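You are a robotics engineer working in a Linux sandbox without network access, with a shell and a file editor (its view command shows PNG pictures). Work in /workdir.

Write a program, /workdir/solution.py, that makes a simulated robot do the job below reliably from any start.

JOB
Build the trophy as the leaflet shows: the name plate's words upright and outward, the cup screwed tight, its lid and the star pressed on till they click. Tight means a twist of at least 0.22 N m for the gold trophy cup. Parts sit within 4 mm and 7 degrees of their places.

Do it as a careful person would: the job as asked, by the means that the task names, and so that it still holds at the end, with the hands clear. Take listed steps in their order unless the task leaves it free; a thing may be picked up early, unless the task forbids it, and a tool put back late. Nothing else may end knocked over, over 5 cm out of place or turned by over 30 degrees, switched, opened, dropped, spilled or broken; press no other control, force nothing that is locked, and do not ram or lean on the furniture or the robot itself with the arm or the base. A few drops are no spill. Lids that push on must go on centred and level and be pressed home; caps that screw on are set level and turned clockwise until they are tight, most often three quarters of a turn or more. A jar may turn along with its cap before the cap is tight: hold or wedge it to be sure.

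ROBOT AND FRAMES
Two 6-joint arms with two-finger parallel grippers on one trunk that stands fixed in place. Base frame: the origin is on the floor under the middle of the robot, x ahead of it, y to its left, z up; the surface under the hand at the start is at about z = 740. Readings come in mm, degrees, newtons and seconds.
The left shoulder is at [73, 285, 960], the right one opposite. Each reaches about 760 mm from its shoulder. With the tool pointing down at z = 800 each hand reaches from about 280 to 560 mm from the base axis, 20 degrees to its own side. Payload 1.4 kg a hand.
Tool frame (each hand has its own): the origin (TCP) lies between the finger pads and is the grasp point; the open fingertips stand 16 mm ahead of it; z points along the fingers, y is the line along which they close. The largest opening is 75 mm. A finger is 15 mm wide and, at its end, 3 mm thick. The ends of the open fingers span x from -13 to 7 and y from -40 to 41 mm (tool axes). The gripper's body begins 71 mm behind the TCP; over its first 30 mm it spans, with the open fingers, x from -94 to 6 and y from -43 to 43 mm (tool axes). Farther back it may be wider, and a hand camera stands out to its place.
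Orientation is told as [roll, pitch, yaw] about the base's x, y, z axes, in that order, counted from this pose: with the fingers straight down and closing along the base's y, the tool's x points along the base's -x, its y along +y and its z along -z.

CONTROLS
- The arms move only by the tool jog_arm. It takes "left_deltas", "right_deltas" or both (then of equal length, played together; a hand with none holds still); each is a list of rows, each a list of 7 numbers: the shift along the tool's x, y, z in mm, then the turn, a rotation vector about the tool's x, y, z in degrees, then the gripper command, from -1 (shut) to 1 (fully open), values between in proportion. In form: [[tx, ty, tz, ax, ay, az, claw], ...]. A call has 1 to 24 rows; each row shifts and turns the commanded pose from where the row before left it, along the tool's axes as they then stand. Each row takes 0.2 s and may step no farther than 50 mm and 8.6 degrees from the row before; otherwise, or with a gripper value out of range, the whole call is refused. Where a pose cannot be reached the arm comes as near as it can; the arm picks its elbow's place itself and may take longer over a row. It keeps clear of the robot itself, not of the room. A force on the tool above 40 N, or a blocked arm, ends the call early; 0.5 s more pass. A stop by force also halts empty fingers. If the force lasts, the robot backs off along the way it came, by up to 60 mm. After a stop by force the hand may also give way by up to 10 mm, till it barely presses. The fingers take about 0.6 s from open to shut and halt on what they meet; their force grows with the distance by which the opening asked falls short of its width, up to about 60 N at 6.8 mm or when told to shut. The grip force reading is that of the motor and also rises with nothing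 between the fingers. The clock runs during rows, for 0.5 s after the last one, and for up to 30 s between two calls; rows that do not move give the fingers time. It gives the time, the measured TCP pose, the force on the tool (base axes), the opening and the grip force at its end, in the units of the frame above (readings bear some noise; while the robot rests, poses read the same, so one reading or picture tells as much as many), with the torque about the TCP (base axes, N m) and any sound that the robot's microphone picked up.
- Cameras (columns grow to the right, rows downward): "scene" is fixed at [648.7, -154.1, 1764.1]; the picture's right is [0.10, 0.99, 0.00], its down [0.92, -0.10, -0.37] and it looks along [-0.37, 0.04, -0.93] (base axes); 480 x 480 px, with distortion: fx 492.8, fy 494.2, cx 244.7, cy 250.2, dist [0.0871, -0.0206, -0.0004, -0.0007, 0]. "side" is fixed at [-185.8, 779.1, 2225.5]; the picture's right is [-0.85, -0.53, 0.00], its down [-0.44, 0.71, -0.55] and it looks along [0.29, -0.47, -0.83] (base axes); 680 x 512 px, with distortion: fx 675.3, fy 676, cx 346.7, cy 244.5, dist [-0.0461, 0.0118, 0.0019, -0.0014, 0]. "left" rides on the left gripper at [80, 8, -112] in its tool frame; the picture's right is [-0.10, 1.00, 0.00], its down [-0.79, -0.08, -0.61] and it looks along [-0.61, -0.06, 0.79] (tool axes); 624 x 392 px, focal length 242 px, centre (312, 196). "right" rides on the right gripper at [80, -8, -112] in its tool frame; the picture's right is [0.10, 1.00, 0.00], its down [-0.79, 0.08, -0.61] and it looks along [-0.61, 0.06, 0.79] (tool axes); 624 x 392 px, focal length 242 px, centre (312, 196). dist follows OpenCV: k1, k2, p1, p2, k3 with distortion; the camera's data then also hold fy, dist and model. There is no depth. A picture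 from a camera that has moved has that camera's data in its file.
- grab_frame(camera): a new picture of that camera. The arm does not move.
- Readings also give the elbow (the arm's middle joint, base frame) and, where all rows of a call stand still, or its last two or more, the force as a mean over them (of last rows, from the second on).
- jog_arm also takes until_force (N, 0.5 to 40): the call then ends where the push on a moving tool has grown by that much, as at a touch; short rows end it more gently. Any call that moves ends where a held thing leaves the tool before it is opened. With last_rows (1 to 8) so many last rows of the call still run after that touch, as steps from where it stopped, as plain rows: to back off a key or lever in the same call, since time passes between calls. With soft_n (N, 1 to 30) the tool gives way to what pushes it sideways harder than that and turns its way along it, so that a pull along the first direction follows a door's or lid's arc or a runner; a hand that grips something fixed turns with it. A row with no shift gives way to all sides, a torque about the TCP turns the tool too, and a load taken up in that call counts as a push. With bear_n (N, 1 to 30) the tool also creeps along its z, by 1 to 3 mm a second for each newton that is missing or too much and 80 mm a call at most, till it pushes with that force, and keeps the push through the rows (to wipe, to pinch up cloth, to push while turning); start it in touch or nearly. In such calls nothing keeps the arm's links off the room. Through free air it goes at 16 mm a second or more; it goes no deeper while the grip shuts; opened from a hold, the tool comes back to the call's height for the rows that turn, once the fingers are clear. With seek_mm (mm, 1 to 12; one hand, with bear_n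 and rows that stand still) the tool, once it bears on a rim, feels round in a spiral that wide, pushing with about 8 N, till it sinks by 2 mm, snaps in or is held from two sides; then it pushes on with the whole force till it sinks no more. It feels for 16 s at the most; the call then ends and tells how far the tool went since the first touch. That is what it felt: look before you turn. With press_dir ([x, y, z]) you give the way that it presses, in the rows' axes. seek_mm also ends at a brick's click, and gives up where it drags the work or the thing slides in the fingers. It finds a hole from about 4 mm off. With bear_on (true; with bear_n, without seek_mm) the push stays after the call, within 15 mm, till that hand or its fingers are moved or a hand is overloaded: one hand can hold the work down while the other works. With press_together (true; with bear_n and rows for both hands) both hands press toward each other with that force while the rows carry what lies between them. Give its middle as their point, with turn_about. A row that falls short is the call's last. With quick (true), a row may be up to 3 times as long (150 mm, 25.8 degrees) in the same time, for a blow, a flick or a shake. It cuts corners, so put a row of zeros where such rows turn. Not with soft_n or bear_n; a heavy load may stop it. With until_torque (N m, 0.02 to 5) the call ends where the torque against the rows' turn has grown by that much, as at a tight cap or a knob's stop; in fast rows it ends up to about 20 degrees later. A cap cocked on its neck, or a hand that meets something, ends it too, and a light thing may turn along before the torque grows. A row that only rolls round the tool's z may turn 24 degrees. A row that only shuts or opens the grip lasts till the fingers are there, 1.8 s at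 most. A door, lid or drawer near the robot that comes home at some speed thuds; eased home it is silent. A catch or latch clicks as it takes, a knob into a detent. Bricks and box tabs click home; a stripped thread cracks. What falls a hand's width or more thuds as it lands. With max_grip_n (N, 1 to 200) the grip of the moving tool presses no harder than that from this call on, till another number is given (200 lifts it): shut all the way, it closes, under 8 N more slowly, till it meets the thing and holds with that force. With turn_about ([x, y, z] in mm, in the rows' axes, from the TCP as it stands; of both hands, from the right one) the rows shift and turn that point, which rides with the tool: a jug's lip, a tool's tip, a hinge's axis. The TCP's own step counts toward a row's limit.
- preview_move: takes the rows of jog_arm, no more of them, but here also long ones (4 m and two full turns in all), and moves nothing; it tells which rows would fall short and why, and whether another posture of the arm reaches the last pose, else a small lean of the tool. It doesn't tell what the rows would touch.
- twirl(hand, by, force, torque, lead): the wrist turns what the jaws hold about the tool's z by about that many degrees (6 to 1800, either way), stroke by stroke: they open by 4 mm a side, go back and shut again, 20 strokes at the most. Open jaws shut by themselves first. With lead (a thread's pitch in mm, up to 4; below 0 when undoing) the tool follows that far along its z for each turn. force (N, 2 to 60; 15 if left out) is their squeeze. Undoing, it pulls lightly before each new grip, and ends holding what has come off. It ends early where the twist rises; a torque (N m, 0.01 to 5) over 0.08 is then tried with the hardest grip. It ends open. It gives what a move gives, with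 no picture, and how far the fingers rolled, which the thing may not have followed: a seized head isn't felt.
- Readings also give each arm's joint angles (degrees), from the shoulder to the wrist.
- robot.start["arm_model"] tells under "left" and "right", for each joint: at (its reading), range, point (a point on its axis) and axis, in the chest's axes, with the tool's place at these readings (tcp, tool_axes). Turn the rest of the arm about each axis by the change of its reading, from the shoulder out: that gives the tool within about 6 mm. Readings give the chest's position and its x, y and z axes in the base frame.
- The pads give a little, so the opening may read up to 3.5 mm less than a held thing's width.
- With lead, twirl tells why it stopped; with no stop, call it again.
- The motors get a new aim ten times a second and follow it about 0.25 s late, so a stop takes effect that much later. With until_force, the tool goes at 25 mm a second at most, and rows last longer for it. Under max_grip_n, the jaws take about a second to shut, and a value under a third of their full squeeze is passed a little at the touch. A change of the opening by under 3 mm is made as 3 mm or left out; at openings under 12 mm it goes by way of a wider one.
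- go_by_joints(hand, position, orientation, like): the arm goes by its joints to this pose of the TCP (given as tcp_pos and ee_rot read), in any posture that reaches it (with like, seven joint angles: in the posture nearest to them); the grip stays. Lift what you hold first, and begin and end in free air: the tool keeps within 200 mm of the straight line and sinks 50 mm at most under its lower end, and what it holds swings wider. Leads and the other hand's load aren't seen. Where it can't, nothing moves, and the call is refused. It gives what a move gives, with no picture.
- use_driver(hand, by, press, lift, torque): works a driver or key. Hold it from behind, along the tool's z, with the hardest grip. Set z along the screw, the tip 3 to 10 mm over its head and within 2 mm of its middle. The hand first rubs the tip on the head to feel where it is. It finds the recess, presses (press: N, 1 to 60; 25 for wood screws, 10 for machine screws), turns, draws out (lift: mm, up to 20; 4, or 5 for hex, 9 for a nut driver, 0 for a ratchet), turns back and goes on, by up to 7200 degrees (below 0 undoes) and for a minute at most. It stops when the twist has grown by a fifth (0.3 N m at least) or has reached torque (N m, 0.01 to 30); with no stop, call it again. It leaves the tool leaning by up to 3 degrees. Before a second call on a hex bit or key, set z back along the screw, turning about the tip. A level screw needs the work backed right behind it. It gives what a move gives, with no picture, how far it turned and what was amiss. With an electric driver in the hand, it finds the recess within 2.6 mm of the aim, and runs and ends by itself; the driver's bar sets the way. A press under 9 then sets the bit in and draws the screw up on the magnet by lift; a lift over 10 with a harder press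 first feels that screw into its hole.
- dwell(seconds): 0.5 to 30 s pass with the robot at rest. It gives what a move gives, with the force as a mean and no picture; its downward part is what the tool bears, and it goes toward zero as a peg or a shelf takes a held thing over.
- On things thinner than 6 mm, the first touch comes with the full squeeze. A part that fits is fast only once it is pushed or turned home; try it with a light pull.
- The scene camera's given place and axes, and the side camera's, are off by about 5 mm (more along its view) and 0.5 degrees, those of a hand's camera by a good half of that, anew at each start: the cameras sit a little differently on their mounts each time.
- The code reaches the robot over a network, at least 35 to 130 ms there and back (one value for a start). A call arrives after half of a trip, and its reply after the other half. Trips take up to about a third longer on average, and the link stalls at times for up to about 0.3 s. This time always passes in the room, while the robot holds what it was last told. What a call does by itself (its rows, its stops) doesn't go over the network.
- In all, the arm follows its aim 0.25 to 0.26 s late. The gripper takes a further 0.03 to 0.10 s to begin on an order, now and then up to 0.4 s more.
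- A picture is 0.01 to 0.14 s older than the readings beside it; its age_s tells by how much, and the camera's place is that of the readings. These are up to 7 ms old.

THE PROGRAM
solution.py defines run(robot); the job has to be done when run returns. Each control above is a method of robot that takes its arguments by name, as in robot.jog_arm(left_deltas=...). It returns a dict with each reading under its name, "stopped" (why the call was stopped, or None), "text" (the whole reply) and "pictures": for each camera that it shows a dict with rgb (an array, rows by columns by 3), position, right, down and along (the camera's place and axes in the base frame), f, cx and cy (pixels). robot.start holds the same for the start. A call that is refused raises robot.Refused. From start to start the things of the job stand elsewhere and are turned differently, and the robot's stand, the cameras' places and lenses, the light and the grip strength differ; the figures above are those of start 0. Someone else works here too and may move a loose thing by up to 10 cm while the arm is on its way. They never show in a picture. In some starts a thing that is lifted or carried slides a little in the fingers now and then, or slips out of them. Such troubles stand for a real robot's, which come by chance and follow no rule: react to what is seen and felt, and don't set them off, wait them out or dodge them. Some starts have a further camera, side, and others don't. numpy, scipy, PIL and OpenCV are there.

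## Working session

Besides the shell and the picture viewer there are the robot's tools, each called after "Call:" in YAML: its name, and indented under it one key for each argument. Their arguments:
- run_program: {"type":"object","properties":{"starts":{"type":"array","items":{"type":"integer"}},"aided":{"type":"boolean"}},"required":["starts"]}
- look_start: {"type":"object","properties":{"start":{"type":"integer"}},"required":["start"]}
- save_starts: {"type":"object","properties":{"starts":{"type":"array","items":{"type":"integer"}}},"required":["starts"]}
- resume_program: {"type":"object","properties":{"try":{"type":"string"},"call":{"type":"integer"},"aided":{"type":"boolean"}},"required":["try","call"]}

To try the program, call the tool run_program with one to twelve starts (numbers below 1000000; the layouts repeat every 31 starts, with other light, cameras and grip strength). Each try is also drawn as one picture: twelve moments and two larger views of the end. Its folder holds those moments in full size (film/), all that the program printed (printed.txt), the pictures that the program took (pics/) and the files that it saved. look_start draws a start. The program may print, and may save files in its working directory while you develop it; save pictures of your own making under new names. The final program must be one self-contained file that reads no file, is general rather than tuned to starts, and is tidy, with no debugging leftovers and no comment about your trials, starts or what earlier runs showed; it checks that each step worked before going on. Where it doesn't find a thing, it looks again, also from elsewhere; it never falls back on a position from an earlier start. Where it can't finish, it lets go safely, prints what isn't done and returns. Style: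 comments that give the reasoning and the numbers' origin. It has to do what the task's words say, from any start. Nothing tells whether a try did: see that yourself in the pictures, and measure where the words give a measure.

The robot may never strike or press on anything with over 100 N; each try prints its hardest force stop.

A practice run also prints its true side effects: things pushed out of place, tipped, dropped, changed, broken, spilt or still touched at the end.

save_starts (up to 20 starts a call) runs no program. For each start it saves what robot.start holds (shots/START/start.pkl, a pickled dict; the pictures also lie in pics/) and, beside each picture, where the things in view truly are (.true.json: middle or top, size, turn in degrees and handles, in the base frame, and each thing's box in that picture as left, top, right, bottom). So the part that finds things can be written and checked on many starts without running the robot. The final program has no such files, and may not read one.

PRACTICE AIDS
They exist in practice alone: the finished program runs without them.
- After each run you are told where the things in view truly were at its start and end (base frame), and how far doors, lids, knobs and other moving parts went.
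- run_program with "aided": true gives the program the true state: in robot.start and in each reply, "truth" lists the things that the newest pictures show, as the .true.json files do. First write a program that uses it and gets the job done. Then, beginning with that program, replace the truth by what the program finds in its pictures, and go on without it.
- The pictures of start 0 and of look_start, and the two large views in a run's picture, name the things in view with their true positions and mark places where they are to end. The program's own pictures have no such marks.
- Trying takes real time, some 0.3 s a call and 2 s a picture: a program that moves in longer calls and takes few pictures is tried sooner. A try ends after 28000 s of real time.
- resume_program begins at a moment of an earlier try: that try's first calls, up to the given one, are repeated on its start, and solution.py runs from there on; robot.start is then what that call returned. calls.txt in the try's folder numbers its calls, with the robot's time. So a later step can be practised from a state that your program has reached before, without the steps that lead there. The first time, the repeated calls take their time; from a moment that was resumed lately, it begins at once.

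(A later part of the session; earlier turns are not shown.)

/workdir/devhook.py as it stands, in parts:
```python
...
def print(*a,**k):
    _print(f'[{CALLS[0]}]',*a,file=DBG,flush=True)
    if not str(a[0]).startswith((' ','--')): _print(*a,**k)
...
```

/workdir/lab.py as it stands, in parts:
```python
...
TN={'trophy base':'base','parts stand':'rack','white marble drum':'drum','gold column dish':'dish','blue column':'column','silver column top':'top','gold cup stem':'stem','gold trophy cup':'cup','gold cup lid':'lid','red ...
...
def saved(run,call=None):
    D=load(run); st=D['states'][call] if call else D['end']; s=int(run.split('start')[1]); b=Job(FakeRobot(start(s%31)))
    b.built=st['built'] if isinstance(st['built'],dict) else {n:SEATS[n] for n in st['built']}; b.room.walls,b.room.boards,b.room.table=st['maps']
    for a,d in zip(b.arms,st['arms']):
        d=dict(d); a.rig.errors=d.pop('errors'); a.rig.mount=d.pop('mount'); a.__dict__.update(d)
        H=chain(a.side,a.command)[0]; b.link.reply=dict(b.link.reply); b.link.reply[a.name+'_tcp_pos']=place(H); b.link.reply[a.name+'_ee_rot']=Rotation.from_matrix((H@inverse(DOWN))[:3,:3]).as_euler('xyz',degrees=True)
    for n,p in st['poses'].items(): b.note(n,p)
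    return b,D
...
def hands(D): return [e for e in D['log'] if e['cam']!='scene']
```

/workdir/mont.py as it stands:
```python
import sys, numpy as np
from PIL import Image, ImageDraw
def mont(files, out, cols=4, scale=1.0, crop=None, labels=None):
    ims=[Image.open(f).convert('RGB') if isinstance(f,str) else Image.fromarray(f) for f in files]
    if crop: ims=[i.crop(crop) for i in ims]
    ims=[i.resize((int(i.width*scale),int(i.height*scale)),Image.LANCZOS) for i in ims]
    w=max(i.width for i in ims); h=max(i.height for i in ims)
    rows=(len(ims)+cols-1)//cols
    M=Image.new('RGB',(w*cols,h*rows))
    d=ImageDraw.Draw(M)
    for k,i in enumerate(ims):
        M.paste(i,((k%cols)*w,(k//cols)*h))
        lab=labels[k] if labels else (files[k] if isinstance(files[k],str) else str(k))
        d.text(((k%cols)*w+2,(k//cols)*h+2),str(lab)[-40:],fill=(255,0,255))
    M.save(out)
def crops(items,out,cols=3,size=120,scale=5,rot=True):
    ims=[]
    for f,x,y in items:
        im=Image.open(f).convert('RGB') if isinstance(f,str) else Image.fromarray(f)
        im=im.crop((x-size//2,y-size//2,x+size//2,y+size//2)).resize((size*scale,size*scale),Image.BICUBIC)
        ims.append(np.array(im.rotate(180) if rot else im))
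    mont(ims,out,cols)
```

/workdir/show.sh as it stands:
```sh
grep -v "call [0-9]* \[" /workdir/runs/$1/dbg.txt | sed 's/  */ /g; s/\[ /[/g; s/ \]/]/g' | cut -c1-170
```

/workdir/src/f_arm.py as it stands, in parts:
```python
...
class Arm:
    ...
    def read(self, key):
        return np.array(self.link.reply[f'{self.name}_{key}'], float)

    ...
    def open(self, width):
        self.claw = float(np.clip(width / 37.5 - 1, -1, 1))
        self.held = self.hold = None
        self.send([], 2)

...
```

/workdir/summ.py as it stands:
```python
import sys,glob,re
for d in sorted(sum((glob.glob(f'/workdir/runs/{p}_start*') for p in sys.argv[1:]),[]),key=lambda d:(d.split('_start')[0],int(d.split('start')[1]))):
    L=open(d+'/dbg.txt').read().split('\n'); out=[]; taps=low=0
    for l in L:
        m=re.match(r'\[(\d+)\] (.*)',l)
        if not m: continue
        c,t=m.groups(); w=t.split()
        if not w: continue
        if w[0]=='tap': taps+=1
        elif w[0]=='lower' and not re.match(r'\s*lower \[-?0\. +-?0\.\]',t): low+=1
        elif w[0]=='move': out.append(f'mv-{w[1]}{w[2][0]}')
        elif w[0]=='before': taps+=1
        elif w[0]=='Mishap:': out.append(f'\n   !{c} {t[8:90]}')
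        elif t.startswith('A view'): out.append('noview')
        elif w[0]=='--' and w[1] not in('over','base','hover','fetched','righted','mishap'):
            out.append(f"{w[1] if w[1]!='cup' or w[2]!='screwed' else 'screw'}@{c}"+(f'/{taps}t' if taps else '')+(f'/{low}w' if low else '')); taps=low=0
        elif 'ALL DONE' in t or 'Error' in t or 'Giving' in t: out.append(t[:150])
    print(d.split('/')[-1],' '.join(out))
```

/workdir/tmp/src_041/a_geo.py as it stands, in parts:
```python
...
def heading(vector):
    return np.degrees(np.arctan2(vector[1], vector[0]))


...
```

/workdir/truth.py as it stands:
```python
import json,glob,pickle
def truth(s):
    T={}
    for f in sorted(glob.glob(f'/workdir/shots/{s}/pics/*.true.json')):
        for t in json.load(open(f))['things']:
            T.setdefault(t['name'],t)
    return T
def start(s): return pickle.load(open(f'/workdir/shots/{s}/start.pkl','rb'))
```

Call:
run_program:
  starts: [1,2,3,4,5,6]
  aided: true

```text
start 1: the program ran to its end; ended at 1332 s after 808 calls; force stops 0; side effects: none; picture: runs/046_start1/film.png
truly, at the start (base frame, mm): trophy base middle [224.0, -150.0, 824.0], turned 44.0 degrees; silver name plate middle [503.0, 53.0, 763.0], turned -122.0 degrees; white marble drum middle [286.0, 10.0, 749.0], turned 126.0 degrees; gold column dish middle [229.0, -316.0, 746.0], turned -61.0 degrees; blue column middle [481.0, -102.0, 775.0], turned 111.0 degrees; silver column top middle [361.0, -159.0, 748.0], turned -65.0 degrees; gold cup stem middle [290.0, 170.0, 754.0], turned 14.0 degrees; gold trophy cup middle [366.0, -302.0, 769.0], turned 15.0 degrees; gold cup lid middle [474.0, -217.0, 755.0], turned -163.0 degrees; red star middle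 [491.0, 161.0, 746.0], turned 47.0 degrees; parts stand middle [490.0, 31.0, 747.0], turned -122.0 degrees; leaflet middle [675.0, -186.0, 873.0], turned -89.0 degrees
truly, at the end (base frame, mm): trophy base middle [214.0, -147.0, 824.0], turned 68.0 degrees; silver name plate middle [256.0, -163.0, 764.0], turned 68.0 degrees; white marble drum middle [212.0, -146.0, 779.0], turned 5.0 degrees; gold column dish middle [212.0, -146.0, 794.0], turned -24.0 degrees; blue column middle [212.0, -145.0, 827.0], turned 9.0 degrees; silver column top middle [212.0, -146.0, 864.0], turned -169.0 degrees; gold cup stem middle [212.0, -145.0, 885.0], turned -126.0 degrees; gold trophy cup middle [212.0, -146.0, 928.0], turned 107.0 degrees; gold cup lid middle [212.0, -146.0, 967.0], turned -168.0 degrees; red star middle [212.0, -146.0, 998.0], turned 122.0 degrees
Mishap: the dish is not where it was.
Mishap: the dish does not go in.
ALL DONE

start 2: the program ran to its end; ended at 1103 s after 664 calls; force stops 0; side effects: none; picture: runs/046_start2/film.png
truly, at the start (base frame, mm): trophy base middle [352.0, -35.0, 824.0], turned -110.0 degrees; silver name plate middle [490.0, 82.0, 763.0], turned -117.0 degrees; white marble drum middle [585.0, 203.0, 749.0], turned 88.0 degrees; gold column dish middle [387.0, -370.0, 746.0], turned 35.0 degrees; blue column middle [484.0, -106.0, 775.0], turned 40.0 degrees; silver column top middle [479.0, -493.0, 748.0], turned -139.0 degrees; gold cup stem middle [270.0, 204.0, 754.0], turned 130.0 degrees; gold trophy cup middle [353.0, -192.0, 769.0], turned 178.0 degrees; gold cup lid middle [482.0, -284.0, 755.0], turned 4.0 degrees; red star middle [478.0, -183.0, 746.0], turned 51.0 degrees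; parts stand middle [479.0, 60.0, 747.0], turned -117.0 degrees; leaflet middle [712.0, -162.0, 873.0], turned -92.0 degrees
truly, at the end (base frame, mm): trophy base middle [255.0, -513.0, 824.0], turned 41.0 degrees; silver name plate middle [285.0, -546.0, 764.0], turned 41.0 degrees; white marble drum middle [254.0, -512.0, 779.0], turned -154.0 degrees; gold column dish middle [254.0, -512.0, 794.0], turned -130.0 degrees; blue column middle [255.0, -511.0, 827.0], turned -163.0 degrees; silver column top middle [254.0, -512.0, 864.0], turned 77.0 degrees; gold cup stem middle [254.0, -511.0, 885.0], turned -123.0 degrees; gold trophy cup middle [253.0, -511.0, 928.0], turned 156.0 degrees; gold cup lid middle [253.0, -511.0, 967.0], turned -132.0 degrees; red star middle [253.0, -511.0, 998.0], turned 39.0 degrees
Mishap: the lid is not where it was.
ALL DONE

start 3: the program ran to its end; ended at 1281 s after 790 calls; force stops 0; side effects: none; picture: runs/046_start3/film.png
truly, at the start (base frame, mm): trophy base middle [511.0, 77.0, 824.0], turned 71.0 degrees; silver name plate middle [656.0, 66.0, 763.0], turned -67.0 degrees; white marble drum middle [535.0, -41.0, 749.0], turned 146.0 degrees; gold column dish middle [569.0, -242.0, 746.0], turned -12.0 degrees; blue column middle [426.0, 220.0, 775.0], turned 158.0 degrees; silver column top middle [546.0, -432.0, 748.0], turned -72.0 degrees; gold cup stem middle [417.0, 288.0, 754.0], turned 175.0 degrees; gold trophy cup middle [409.0, -118.0, 769.0], turned 80.0 degrees; gold cup lid middle [653.0, -246.0, 755.0], turned 17.0 degrees; red star middle [501.0, 229.0, 746.0], turned -135.0 degrees
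truly, at the end (base frame, mm): trophy base middle [398.0, -307.0, 824.0], turned -115.0 degrees; silver name plate middle [357.0, -288.0, 764.0], turned -115.0 degrees; white marble drum middle [400.0, -308.0, 779.0], turned 90.0 degrees; gold column dish middle [400.0, -307.0, 794.0], turned -53.0 degrees; blue column middle [400.0, -307.0, 827.0], turned 45.0 degrees; silver column top middle [401.0, -308.0, 864.0], turned -88.0 degrees; gold cup stem middle [401.0, -308.0, 885.0], turned 76.0 degrees; gold trophy cup middle [400.0, -308.0, 928.0], turned -178.0 degrees; gold cup lid middle [400.0, -308.0, 967.0], turned 12.0 degrees; red star middle [400.0, -308.0, 998.0], turned 63.0 degrees
Mishap: the star does not swivel.
Mishap: the right arm stopped: stopped in row 14 (right hand): the held thing left the tool; the commanded pose is now the measured one.
ALL DONE

start 4: the program ran to its end; ended at 1055 s after 658 calls; force stops 0; side effects: none; picture: runs/046_start4/film.png
truly, at the start (base frame, mm): trophy base middle [280.0, -112.0, 824.0], turned -68.0 degrees; silver name plate middle [452.0, 154.0, 763.0], turned -88.0 degrees; white marble drum middle [384.0, 172.0, 749.0], turned 93.0 degrees; gold column dish middle [462.0, -328.0, 746.0], turned -117.0 degrees; blue column middle [265.0, 433.0, 775.0], turned 2.0 degrees; silver column top middle [451.0, -88.0, 748.0], turned 149.0 degrees; gold cup stem middle [216.0, 178.0, 754.0], turned -50.0 degrees; gold trophy cup middle [401.0, -167.0, 769.0], turned -88.0 degrees; gold cup lid middle [330.0, 5.0, 755.0], turned 27.0 degrees; red star middle [468.0, 3.0, 746.0], turned 60.0 degrees; parts stand middle [454.0, 129.0, 747.0], turned -88.0 degrees; leaflet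 middle [646.0, -21.0, 873.0], turned -88.0 degrees
truly, at the end (base frame, mm): trophy base middle [243.0, -143.0, 824.0], turned 130.0 degrees; silver name plate middle [276.0, -114.0, 764.0], turned 130.0 degrees; white marble drum middle [240.0, -144.0, 779.0], turned 62.0 degrees; gold column dish middle [240.0, -144.0, 794.0], turned -124.0 degrees; blue column middle [240.0, -144.0, 827.0], turned -67.0 degrees; silver column top middle [240.0, -145.0, 863.0], turned 107.0 degrees; gold cup stem middle [240.0, -145.0, 885.0], turned -88.0 degrees; gold trophy cup middle [240.0, -144.0, 928.0], turned 38.0 degrees; gold cup lid middle [337.0, 6.0, 755.0], turned 5.0 degrees; red star middle [468.0, 3.0, 746.0], turned 60.0 degrees
Mishap: the stem is not in the fingers as it should be.
Mishap: the right arm stopped: stopped in row 9 (right hand): the held thing left the tool; the commanded pose is now the measured one.
Mishap: the fingers did not close on the lid as they should.
Mishap: the fingers did not close on the lid as they should.
Mishap: the fingers did not close on the lid as they should.
Mishap: the fingers did not close on the lid as they should.
Mishap: the fingers did not close on the lid as they should.
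Mishap: the fingers did not close on the lid as they should.
Mishap: the fingers did not close on the lid as they should.
experiment>attempt Trouble('too many mishaps')

start 5: the program ran to its end; ended at 1085 s after 657 calls; force stops 0; side effects: none; picture: runs/046_start5/film.png
truly, at the start (base frame, mm): trophy base middle [628.0, 55.0, 824.0], turned -88.0 degrees; silver name plate middle [617.0, 242.0, 763.0], turned -104.0 degrees; white marble drum middle [428.0, 23.0, 749.0], turned -159.0 degrees; gold column dish middle [461.0, -132.0, 746.0], turned -54.0 degrees; blue column middle [517.0, 318.0, 775.0], turned 146.0 degrees; silver column top middle [568.0, -102.0, 748.0], turned -6.0 degrees; gold cup stem middle [425.0, 262.0, 754.0], turned -11.0 degrees; gold trophy cup middle [467.0, 145.0, 769.0], turned -30.0 degrees; gold cup lid middle [554.0, -313.0, 755.0], turned -35.0 degrees; red star middle [381.0, 121.0, 746.0], turned -58.0 degrees; parts stand middle [612.0, 217.0, 747.0], turned -104.0 degrees
truly, at the end (base frame, mm): trophy base middle [351.0, -165.0, 824.0], turned 123.0 degrees; silver name plate middle [388.0, -141.0, 764.0], turned 123.0 degrees; white marble drum middle [349.0, -166.0, 779.0], turned 99.0 degrees; gold column dish middle [349.0, -166.0, 794.0], turned -143.0 degrees; blue column middle [349.0, -166.0, 827.0], turned -11.0 degrees; silver column top middle [349.0, -166.0, 864.0], turned -87.0 degrees; gold cup stem middle [349.0, -166.0, 885.0], turned -180.0 degrees; gold trophy cup middle [349.0, -166.0, 928.0], turned -15.0 degrees; gold cup lid middle [349.0, -166.0, 966.0], turned -93.0 degrees; red star middle [349.0, -166.0, 998.0], turned 123.0 degrees
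ALL DONE

start 6: the program ran to its end; ended at 380 s after 241 calls; force stops 0; side effects: none; picture: runs/046_start6/film.png
truly, at the start (base frame, mm): trophy base middle [512.0, -230.0, 824.0], turned 1.0 degrees; silver name plate middle [549.0, -47.0, 763.0], turned -66.0 degrees; white marble drum middle [460.0, 166.0, 749.0], turned -95.0 degrees; gold column dish middle [481.0, -345.0, 746.0], turned 18.0 degrees; blue column middle [331.0, -42.0, 775.0], turned -104.0 degrees; silver column top middle [445.0, -465.0, 748.0], turned -33.0 degrees; gold cup stem middle [354.0, 62.0, 754.0], turned 65.0 degrees; gold trophy cup middle [456.0, -56.0, 769.0], turned -102.0 degrees; gold cup lid middle [378.0, -211.0, 755.0], turned -113.0 degrees; red star middle [447.0, 56.0, 746.0], turned 156.0 degrees; parts stand middle [559.0, -70.0, 747.0], turned -66.0 degrees
truly, at the end (base frame, mm): trophy base middle [297.0, 174.0, 824.0], turned -30.0 degrees; silver name plate middle [275.0, 136.0, 764.0], turned -30.0 degrees; white marble drum middle [298.0, 177.0, 779.0], turned -108.0 degrees; gold column dish middle [481.0, -345.0, 746.0], turned 18.0 degrees; blue column middle [331.0, -42.0, 775.0], turned -104.0 degrees; silver column top middle [445.0, -465.0, 748.0], turned -33.0 degrees; gold cup stem middle [354.0, 62.0, 754.0], turned 65.0 degrees; gold trophy cup middle [456.0, -56.0, 769.0], turned -102.0 degrees; gold cup lid middle [378.0, -211.0, 755.0], turned -113.0 degrees; red star middle [447.0, 56.0, 746.0], turned 156.0 degrees
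Mishap: the base is not where it was.
Mishap: the plate is not seen on its seat.
Mishap: there is no way to move the dish.
Mishap: there is no way to move the dish.
Mishap: there is no way to move the dish.
Mishap: there is no way to move the dish.
Mishap: there is no way to move the dish.
Mishap: there is no way to move the dish.
Mishap: there is no way to move the dish.
Mishap: there is no way to move the dish.
experiment>attempt Trouble('too many mishaps')
```

```bash
cd /workdir; python summ.py 046; echo; ./show.sh 046_start1 | awk -F'[][]' '$2>=725' | grep -v "sight" | cut -c1-140 | tail -42
```

```text
046_start1 kit@55 mv-baser name@102/1t drum@142/3t 
   !145 the dish is not where it was. 
   !285 the dish does not go in. dish@383/43t column@423/5t top@451/2t stem@482/2t cup@524/7t screw@670 lid@705/2t mv-starl star@797/3t ALL DONE
046_start2 kit@55 name@88/1t mv-baser mv-druml drum@167/2t dish@213/5t column@244/2t top@278/2t/3w stem@312/2t cup@349/4t screw@492 
   !495 the lid is not where it was. lid@548/2t mv-starr star@656/7t ALL DONE
046_start3 kit@55 mv-basel name@107/1t mv-baser drum@176/6t dish@209/2t mv-columnl column@267/5t top@300/2t mv-stemr stem@354/2t cup@394/5t screw@541 mv-lidr lid@595/2t mv-starl 
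   !664 the star does not swivel. 
   !673 the right arm stopped: stopped in row 14 (right hand): the held thing left the too mv-starr star@782/5t ALL DONE
046_start4 kit@55 mv-baser name@107/1t drum@146/2t dish@180/2t mv-columnl column@235/2t top@266/2t 
   !278 the stem is not in the fingers as it should be. stem@321/4t/2w cup@351/3t screw@500 
   !512 the right arm stopped: stopped in row 9 (right hand): the held thing left the tool 
   !532 the fingers did not close on the lid as they should. 
   !551 the fingers did not close on the lid as they should. 
   !572 the fingers did not close on the lid as they should. 
   !592 the fingers did not close on the lid as they should. 
   !612 the fingers did not close on the lid as they should. 
   !631 the fingers did not close on the lid as they should. 
   !649 the fingers did not close on the lid as they should.
046_start5 kit@55 mv-basel name@104/1t drum@138/2t dish@173/2t/1w mv-columnl column@230/4t top@263/2t mv-steml stem@313/2t mv-cupl cup@370/6t screw@514 lid@548/2t mv-starr star@646/4t ALL DONE
046_start6 kit@55 mv-baser 
   !58 the base is not where it was. mv-baser 
   !119 the plate is not seen on its seat. name@130/1t drum@163/2t 
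   !163 there is no way to move the dish. 
   !176 there is no way to move the dish. 
   !183 there is no way to move the dish. 
   !194 there is no way to move the dish. 
   !205 there is no way to move the dish. 
   !212 there is no way to move the dish. 
   !223 there is no way to move the dish. 
   !234 there is no way to move the dish.

[725] shut star 35.5 [-1.38 -0.26 1.79] [-0.07 0.1 0.09]
[727] hold star 0.84 0.83 [0.48 0.43 0.69] [-2.55 -0.81 1.05] 35.0
[729] hold star 0.85 0.83 [0.03 -0.02 -0.01] [-0.47 -0.05 0.02] 35.0
[735] vault 6.322153277046853 [500. -460. 740.] 59.99999999999999
[746] shut star 35.5 [-0.88 0.29 7.38] [0.06 0.13 -0.69]
[748] hold star 0.8 0.82 [2.36 0.82 -1.84] [0.27 -0.25 2.06] 35.5
[748] -- fetched call 748 clock 1234.8 cpu 51
[752] hold star 0.87 0.8 [-0.02 -0.04 -0.02] [-0.16 -0.48 -0.37] 35.5
[755] pressed [-0.25 0.68 -1.71] 59.126958059991246 [-3.29 -0.11 13.36] [-0.02 1. 0.01] [0.5 -0.18 4.45]
[757] swung [6.44 1.24 32.51] [-0.3 0.5 3.4]
[758] trimmed [1.99 0.82 33.57] [3.4 0. 2.7]
[761] fits [(0.59, 6), (0.64, 12), (0.56, -4), (0.75, 21), (0.48, -13)]
[761] hold star 0.75 0.75 [12.16 -1.17 -6.18] [0.53 21.42 -4.] 35.5
[761] swivel 35.40713180015236 [-3.23 0.06 12.75] [0.05 1. -0.] 35.5
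[763] hold star 0.84 0.78 [0.88 -0.14 -0.73] [0.46 2.15 -0.01] 35.5
[767] pressed [1.41 -1.11 -1.3] 37.56410519389083 [-3.44 0.16 12.83] [0.05 1. 0.] [-0.37 0.23 3.68]
[768] swung [7.66 -0.07 34.45] [-0.6 0.2 2.8]
[769] trimmed [-0.03 0.04 35.] [2. -0.5 3.7]
[772] fits [(0.75, 5), (0.76, 6), (0.65, -1), (0.74, 8), (0.56, -13)]
[772] hold star 0.8 0.76 [3.5 -1.03 -1.94] [1.36 6.29 -0.65] 35.5
[772] swivel 20.2805491065488 [-3.68 0.07 12.09] [0.06 1. 0.04] 35.5
[773] -- righted call 773 clock 1282.8 cpu 52
[773] bring star right 3.0 21 220
[776] hold star 0.8 0.77 [-0.11 -0.01 0.06] [-0. -0.56 -0.14] 34.8
[781] hold star 0.77 0.74 [-0.16 0.07 0.22] [-0.2 -0.04 -0.2] 34.8
[781] -- over star call 781 clock 1296.6 cpu 53
[785] tap [-2.46 4.35] [-1.73 3.89 4.51] [-1.44 3.96 -0.13] [0.3 -0.2 3.4]
[788] tap [0. 0.] [-0.39 -0.3 3.65] [0.8 0.49 -0.94] [-1.6 -0.5 3.5]
[791] tap [-0.99 -0.65] [-1.47 -1.25 3.53] [0.4 -0.17 -4.57] [-0.8 0.3 1.1]
[792] deeper [0.55 -0.02 -4.58] [-0.3 0.9 0.8]
[793] press 10 [0.47 1.12 4.28] [213.9 -150.98 1020.55] snap
[797] seated star 0.71 0.64 [-0.13 -0.03 0.14]
[797] -- star pressed on call 797 clock 1317.0 cpu 54
[797] ALL DONE
[808] truth base [214.0, -147.0, 824.0] y68 t0 | plate [256.0, -163.0, 764.0] y68 t2 | cup [212.0, -146.0, 928.0] y107 t0 | lid [212.0, -146
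```

```bash
cd /workdir; ./show.sh 046_start1 | awk -F'[][]' '$2>=520' | grep -E "sight base|faced|--|twist (1[4-9]|2)[0-9][0-9] " | cut -c1-120 | tail -40; python - <<'E'
exec(open('/workdir/lab.py').read())
b,D=saved('046_start1')
for e in hands(D):
    T={TN.get(t['name']):t for t in e['g']['truth']}
    if e['call']>500 and 'base' in T: print(e['call'],round(heading(e['poses']['base'][:3,0])),T['base']['yaw'],end=' | ')
E
```

```text
[527] sight base 0.73 0.68 [-0.86 0.32 2.06] [0.62 0.56 0.32]
[543] sight base 0.75 0.69 [-1.51 -2.59 2.66] [0.62 0.59 -2.88]
[548] twist 210 0.07 1.3 [-0.3 0.2 10.5] [-0.19 1.07 -0.7]
[549] twist 240 0.02 1.2 [1.4 0. 11.] [0.69 0.87 -0.41]
[550] twist 270 0.02 1.3 [0.4 -0.5 11.] [1.6 0.39 -0.5]
[558] sight base 0.73 0.68 [-1.14 0.07 2.58] [0.71 0.56 -1.48]
[572] sight base 0.73 0.68 [-2.44 -2.01 2.41] [0.59 0.68 -2.13]
[586] sight base 0.73 0.68 [-0.69 -1.25 2.59] [0.62 0.56 -1.91]
[601] sight base 0.74 0.69 [-0.04 -0.62 2.74] [0.69 0.57 -0.77]
[615] sight base 0.74 0.69 [-0.49 -0.35 2.65] [0.66 0.59 -0.6]
[629] sight base 0.72 0.68 [-1.86 -1.22 2.42] [0.74 0.64 -3.26]
[638] twist 1410 0.06 0.8 [3.1 1. 16.7] [3.31 -2.92 -2.03]
[639] twist 1440 0.06 0.3 [2.9 1.1 17.3] [2.34 -4.29 -2.5]
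[644] sight base 0.73 0.68 [0.49 -0.75 2.57] [0.62 0.54 -0.01]
[649] twist 1470 0.05 1.6 [0.6 1.7 16.6] [-0.29 0.29 -1.17]
[650] twist 1500 0.13 1.8 [1.7 -1.5 16.9] [0.17 -0.04 -1.22]
[651] twist 1530 0.15 1.9 [3.5 -0.5 19.6] [0.61 -0.39 -1.25]
[652] twist 1560 0.15 2.3 [-0.1 -2.6 14.5] [-2.9 -4.08 -1.8]
[653] twist 1590 0.14 2.8 [0.4 -3. 16.1] [-4.02 -5.09 -1.94]
[654] twist 1620 0.22 2.6 [-0.6 -4. 16.5] [-6.4 -5.7 -2.06]
[659] sight base 0.59 0.61 [-9.18 -5.56 2.1] [0.32 0.43 -2.06]
[664] twist 1650 0.26 2.9 [3. 1.6 17.8] [0.59 -0.25 -1.23]
[665] twist 1680 0.65 3.9 [-1.4 -1.2 15.4] [-1.19 -3.53 -1.18]
[666] twist 1710 0.57 4.0 [-2.4 -2.2 15.3] [-3.29 -4.42 -1.21]
[670] -- cup screwed tight call 670 clock 1111.8 cpu 48
[684] sight base 0.61 0.6 [-5.57 -4.43 1.37] [0.43 0.05 8.19]
[689] sight base 0.56 0.58 [1.66 0.41 -1.27] [0.18 -0.06 5.25]
[689] -- over lid call 689 clock 1140.2 cpu 49
[705] sight base 0.6 0.59 [-1.32 -0.82 1.72] [0.15 0.22 2.56]
[705] -- lid pressed on call 705 clock 1160.9 cpu 49
[708] sight base 0.57 0.58 [-0.67 -0.45 1.74] [0.22 0.19 -4.49]
[715] sight base 0.57 0.57 [0.05 -1.81 2.1] [-0.03 0.19 -6.07]
[715] faced 46.4147327106989 6 [-0.02 -0.02 -0.03]
[748] -- fetched call 748 clock 1234.8 cpu 51
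[773] -- righted call 773 clock 1282.8 cpu 52
[776] sight base 0.68 0.63 [2.01 1.26 0.43] [0.21 0.09 1.81]
[781] sight base 0.69 0.63 [-0.4 0.57 0.5] [0.29 0.14 0.25]
[781] -- over star call 781 clock 1296.6 cpu 53
[797] sight base 0.65 0.61 [0.9 -0.92 0.21] [0.13 0.04 1.85]
[797] -- star pressed on call 797 clock 1317.0 cpu 54
524 180 180.0 | 527 180 180.0 | 543 180 176.0 | 558 177 175.0 | 572 175 173.0 | 586 173 171.0 | 601 171 170.0 | 615 171 170.0 | 629 170 167.0 | 644 167 167.0 | 659 167 157.0 | 673 165 117.0 | 681 165 117.0 | 684 165 117.0 | 689 173 117.0 | 705 178 117.0 | 708 -179 117.0 | 715 126 68.0 | 719 120 68.0 | 727 120 68.0 | 729 120 68.0 | 735 120 68.0 | 739 120 68.0 | 748 120 68.0 | 752 120 68.0 | 761 120 68.0 | 763 120 68.0 | 772 120 68.0 | 776 120 68.0 | 781 122 68.0 | 797 122 68.0 | 
```

```bash
cd /workdir && ls && wc -l src/* && cat src/h_bench.py
```

```text
build.py
cal1.py
cal2.py
cal3.py
cal4.py
dev.py
dev2.py
devhook.py
ed.py
ex1.py
ex10.py
ex11.py
ex12.py
ex13.py
ex14.py
ex15.py
ex16.py
ex2.py
ex3.py
ex4.py
ex5.py
ex6.py
ex7.py
ex8.py
ex9.py
kin.py
kin2.py
lab.py
mont.py
pics
runs
seg0.py
shots
show.sh
solution.py
src
start0
summ.py
tmp
truth.py
vis0.py
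x1.py
x2.py
x3.py
x4.py
x5.py
x6.py
x7.py
x8.py
   143 src/a_geo.py
   161 src/b_shapes.py
    65 src/c_parts.py
   190 src/d_view.py
   216 src/e_find.py
   205 src/f_arm.py
   136 src/g_room.py
   257 src/h_bench.py
   199 src/i_hands.py
   441 src/j_job.py
    13 src/z_run.py
  2026 total


# ---------------------------------------------------------------------------------------------
# The bench: what is known of the things on it, and how to look at them.
# ---------------------------------------------------------------------------------------------

# Each part's pose in the finished trophy, from the leaflet and the parts' heights.
SEATS = {'plate': shift(0, -46.6, 5), 'drum': shift(0, 0, 30), 'dish': shift(0, 0, 48), 'column': shift(0, 0, 52),
         'top': shift(0, 0, 116), 'stem': shift(0, 0, 132), 'cup': shift(0, 0, 160), 'lid': shift(0, 0, 212),
         'star': shift(0, 0, 234)}

# Viewpoints for measuring an arm: bearing from the line to the parts, radius, height, tilt, swing, roll.
# They stay above the rod (z = 909) and bring every joint into play.
SURVEY = [(0, 250, 1000, 0, 0, 0), (22, 360, 965, 5, 0, -10), (28, 300, 970, 0, 0, -60), (15, 340, 980, 15, -30, -25),
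          (0, 420, 965, 22, 0, 0), (-15, 340, 980, 15, 30, 25), (-25, 330, 970, 0, 0, 60), (-20, 370, 965, 5, 0, 10),
          (-8, 400, 965, 12, -15, 80), (8, 400, 965, 12, 15, -80), (0, 330, 1060, 20, 0, 0)]
# Viewpoints for finding things again: a few first, then more.
OVERVIEWS = [[(0, 300, 980, 5, 0, 0), (20, 380, 965, 15, 0, 0), (-20, 380, 965, 15, 0, 0)],
             [(45, 280, 980, 0, 0, 0), (0, 200, 1000, -10, 0, 0), (-45, 280, 980, 0, 0, 0), (0, 460, 965, 30, 0, 0)]]


class Bench:
    def __init__(self, robot):
        self.link = Link(robot)
        self.arms = [Arm(self.link, 'left'), Arm(self.link, 'right')]
        self.room = Room(self.arms)
        self.lost_at = 400 * X                  # where a thing last left the fingers unbidden
        self.poses, self.built = {}, {}         # poses of the loose things, and of the parts on the base in its frame
        self.clicked = set()                    # the parts that were heard to click home

    def model(self, name):
        if name == 'base':
            return sum((MODELS[part].moved(seat) for part, seat in self.built.items()), MODELS['base'])
        return MODELS[name]

    def top(self, name):
        return carry(self.poses[name], self.model(name).points)[:, 2].max()

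    def note(self, name, pose):
        """Records where a thing now stands (None: nowhere), for finding it and for keeping clear of it."""
        posts = self.room.posts
        for key in (name, 'rod') if name == 'base' else (name,):
            self.poses.pop(key, None)
            posts.pop(key, None)
        if pose is None:
            return
        self.poses[name] = pose
        if name == 'base':
            stack = max([0] + [seat[2, 3] + MODELS[part].points[:, 2].max() for part, seat in self.built.items()])
            posts[name] = [(*carry(pose, [x, y, 0])[:2], 34, TABLE + 41) for x in (-22, 22) for y in (-25, 22)]
            posts['rod'] = [(*pose[:2, 3], 10, TABLE + ROD_TIP), (*pose[:2, 3], 29, TABLE + stack)]
        elif name in ('stand', 'plate'):
            length, radius = (58, 24) if name == 'stand' else (24, 10)
            posts[name] = [(*carry(pose, MODELS[name].middle + x * X)[:2], radius, self.top(name))
                           for x in np.linspace(-length, length, 5)]
        else:
            middle = carry(pose, MODELS[name].middle)[:2]
            posts[name] = [(*middle, norm(carry(pose, MODELS[name].points)[:, :2] - middle, axis=1).max(), self.top(name))]

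    def load(self, arm):
        """Some points on the held thing, in the tool frame."""
        if arm.held:
            points = self.model(arm.held).points
            return carry(arm.hold, points[::len(points) // 60 + 1])

    def travel(self, arm, goal):
        q = arm.rig.joints(goal)
        if leeway(q) < 0:
            raise Trouble(f'the {arm.name} arm cannot reach that far')
        arm.swing(self.room.route(arm, q, self.load(arm)), 22 if arm.held else 36)

    def park(self, arm):
        """Takes an arm high and to its own side, out of the other's way."""
        home = facing(arm.side, polar(arm.side, 22 * arm.side, 270, 1070), 25)
        if norm(place(arm.pose) - place(home)) > 25:
            self.travel(arm, home)

    def use(self, arm):
        for other in self.arms:
            if other is not arm:
                self.park(other)

    def tour(self, arm, target, viewpoints):
        """Pictures of the table round the target from the viewpoints, raised where they aren't free."""
        for bearing, radius, z, tilt, swing, roll in viewpoints:
            for higher in range(0, 150, 25):
                point = polar(arm.side, heading(target - shoulder(arm.side)) + bearing, radius - higher / 2, z + higher)
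                goal = facing(arm.side, point, tilt + higher / 10) @ turn(X, -swing) @ turn(Z, -roll)
                q = arm.rig.joints(goal)
                if leeway(q) > 2 and self.room.clearance(arm, q, arm.opening, self.load(arm)) > 20:
                    try:
                        self.travel(arm, goal)
                    except Trouble as trouble:
                        print(f'A viewpoint is left out: {trouble}.')
                    else:
                        yield self.observe(arm)
                    break

    def survey(self):
        """Finds the kit, and measures both arms against it."""
        for arm in self.arms:
            arm.resync()
            arm.open(75)
        # Until the things are known, nothing may sweep lower than the rod's tip.
        self.room.posts['unknown'] = [(450, 0, 600, TABLE + ROD_TIP)]
        for arm in self.arms:
            self.park(arm)
        scene = View(self.link.robot.grab_frame(camera='scene')['pictures']['scene'])
        marks = scene.on_level(small_blobs(scene), TABLE + 12)
        marks = marks[(marks[:, 0] > 180) & (norm(marks[:, :2], axis=1) < 850)]
        if len(marks) < 3:
            raise Trouble('the parts are not in view')
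        surveys = {}
        for arm in self.arms:
            views = surveys[arm.rig] = list(self.tour(arm, np.median(marks, 0), SURVEY))
            self.park(arm)
            arm.table_hue = np.median([view.table_hue for view in views], 0)
            arm.rig.measure_mount(views[::2])
            for view in views:
                arm.covered(view)
            align_roughly(arm.rig, views, marks)
        views = [view.posed(rig.camera(view.reading)) for rig in surveys for view in surveys[rig]]
        poses = identify({name: sum((sightings(view, name, MODELS[name]) for view in views), []) for name in KIT})
        calibrate(surveys, poses)
        self.room.chart([scene] + [view.posed(rig.camera(view.reading)) for rig in surveys for view in surveys[rig]])
        del self.room.posts['unknown']
        self.enter(poses)
        if len(poses) < len(KIT):
            self.take_stock()

    def enter(self, poses):
        for name, pose in poses.items():
            if name == 'rack':
                self.note('plate', pose @ PLATE_IN_STAND)
            self.note('stand' if name == 'rack' else name, pose)

    def lookouts(self, doubtful):
        """Tours that may show the things in the list, which shrinks meanwhile: (arm, target, viewpoints)."""
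        for viewpoints, rank in ((OVERVIEWS[0], 0), (OVERVIEWS[0], 1), (OVERVIEWS[1], 0), (OVERVIEWS[1], 1)):
            done = []
            for name in list(doubtful):
                target = place(self.poses[name]) if name in self.poses else self.lost_at
                arm = sorted(self.arms, key=lambda arm: norm(target - shoulder(arm.side)) + 400 * bool(arm.held))[rank]
                bearing = heading(target - shoulder(arm.side))
                if name in doubtful and not any(other is arm and abs(bearing - earlier) < 25 for other, earlier in done):
                    done.append((arm, bearing))
                    yield arm, target, viewpoints

    def take_stock(self):
        """Looks round, from more and more places, till every loose thing is accounted for."""
        settled = [*self.built, *(arm.held for arm in self.arms)]
        doubtful = [name for name in ('base', *SEATS, 'stand') if name not in settled]
        seen, views = {}, []
        # A thing that has been moved may be anywhere within 100 mm of where it was.
        self.room.posts['unknown'] = [(x, y, radius + 100, top) for name in (*doubtful, 'rod')
                                      for x, y, radius, top in self.room.posts.get(name, ())]
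        try:
            for arm, target, viewpoints in self.lookouts(doubtful):
                self.use(arm)
                for view in self.tour(arm, target, viewpoints):
                    views.append(view)
                    doubtful[:] = [name for name in doubtful if not self.confirm(view, name)]
                    if not doubtful:
                        return
                racked = {'stand', 'plate'} <= set(doubtful) and ('plate' in self.poses) == ('stand' in self.poses)
                sought = [name for name in doubtful if not (racked and name in ('stand', 'plate'))] + ['rack'] * racked
                for name, view in itertools.product(sought, views):
                    if (name, view) not in seen:
                        seen[name, view] = sightings(view, name, self.model(name))
                found = identify({name: sum((seen[name, view] for view in views), []) for name in sought},
                                 [carry(T, MODELS[name].middle)[:2] for name, T in self.poses.items() if name not in doubtful])
                print('    stock', doubtful, {n: place(T) for n, T in found.items()})  #DBG
                self.enter(found)
                found = [*found, *['stand', 'plate'] * ('rack' in found)]
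                doubtful[:] = [name for name in doubtful if name not in found]
        finally:
            del self.room.posts['unknown']
        if set(doubtful) - {'stand'}:
            raise Trouble(f'not to be found: {", ".join(doubtful)}')

    def confirm(self, view, name):
        """Whether a picture shows a thing where it was noted or, if it is astray, on its seat in the trophy."""
        if name in self.poses:
            return self.sight(view, name) is not None
        due = next(part for part in SEATS if part not in self.built)
        if name != due or 'base' not in self.poses or not self.seated(view, name, self.seat(name)):
            return False
        if name in ('lid', 'star') and name not in self.clicked:
            self.note(name, self.poses['base'] @ self.seat(name))
        else:
            self.build(name, self.seat(name))
        return True

    @staticmethod
    def seat(name):
        """Where a part comes to rest when it is put on; the cup then stands on its thread."""
        return shift(THREAD * (name == 'cup') * Z) @ SEATS[name]

    def build(self, name, seat):
        self.built[name] = seat
        self.note('base', self.poses['base'])

    def seated(self, view, name, seat):
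        """Whether a picture shows the part on that seat, within the 4 mm that are allowed."""
        model, whole = MODELS[name], copy.copy(view)
        whole.cover = view.cover + model.moved(self.poses['base'] @ seat)
        base = self.sight(whole, 'base')
        base = self.poses['base'] if base is None else base
        fit = view.fit(model, base @ seat, (0.7, 0.7, 4, 0.5, 0.5, 0.5), 6, self.model('base').moved(base))
        print('    seated', name, round(fit.support, 2), round(merit(view, model, fit), 2), place(inverse(base @ seat) @ fit.pose))  #DBG
        return fit.support > 0.55 and merit(view, model, fit) > 0.3 and abs(place(inverse(base @ seat) @ fit.pose)[2] - 1) < 4

    def observe(self, arm, doubt=0):
        """Takes a picture, and measures in it how the held thing sits in the fingers."""
        view = arm.look()
        if arm.held:
            model, own = self.model(arm.held), view.posed(arm.rig.mount)
            # The jaws centre a thing, but it may slide along the pads and swivel between them.
            turns = {'base': (0.2, 0.4, 0.2), 'plate': (0.2, 0.4, 0.2), 'star': (3, 2, 3)}.get(arm.held, (0.2, 2, 0.2))
            fits = []
            for degrees in (0, 7, -7, 15, -15, 24, -24, 34, -34, 45, -45):
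                if not fits or abs(degrees) <= doubt or max(fit.support for fit in fits) < 0.55 and arm.held != 'base':
                    guess = about(carry(arm.hold, arm.pads), turn(Y, degrees)) @ arm.hold
                    fits.append(own.fit(model, guess, (2, 1.5, 1.5, *turns), 8))
            fit = max(fits, key=lambda fit: merit(own, model, fit))
            if len(fits) > 1: print('    fits', [(round(float(merit(own, model, f)), 2), round(rotvec(f.pose @ inverse(arm.hold))[1])) for f in fits])  #DBG
            print('    hold', arm.held, round(fit.support, 2), round(merit(own, model, fit), 2), place(fit.pose) - place(arm.hold), rotvec(fit.pose @ inverse(arm.hold)), arm.opening)  #DBG
            if fit.support < (0.25 if arm.held == 'base' else 0.4):
                raise Trouble(f'the {arm.held} is not in the fingers as it should be')
            arm.hold = fit.pose
            held = model.moved(view.pose @ inverse(arm.rig.mount) @ arm.hold)
            view.cover += held
            view.paint(held, view.labels, colour=UNSEEN)
        return view

    def sight(self, view, name):
        """The pose that a picture gives a thing near its noted place, or None if it isn't there."""
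        model, guess, company = self.model(name), self.poses[name], (name,)
        if name == 'plate' and guess[2, 2] > 0.9:
            model, company = MODELS['rack'].moved(inverse(PLATE_IN_STAND)), ('plate', 'stand')
        others = sum((self.model(other).moved(T) for other, T in self.poses.items()
                      if other not in company and norm(place(T) - place(guess)) < 170), Model())
        spin = 0.02 if name in ROUND and abs(guess[2, 2]) > 0.99 else 8
        for reach in (12, 30):
            fit = view.fit(model, guess, (10, 10, 1.5, 0.15, 0.15, spin), reach, others)
            print('    sight', name, round(fit.support, 2), round(merit(view, model, fit), 2), place(fit.pose) - place(guess), rotvec(fit.pose @ inverse(guess)))  #DBG
            if merit(view, model, fit) > 0.5 and norm(place(fit.pose) - place(guess)) < 22:
                self.note(name, at([*fit.pose[:2, 3], guess[2, 3]], turn(Z, rotvec(fit.pose @ inverse(guess))[2]) @ guess))
                return fit.pose
        return None

    def locate(self, arm, name):
        """A thing's pose, from a fresh picture."""
        pose = self.sight(self.observe(arm), name)
        if pose is None:
            raise Trouble(f'the {name} is not where it was')
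        return pose
```

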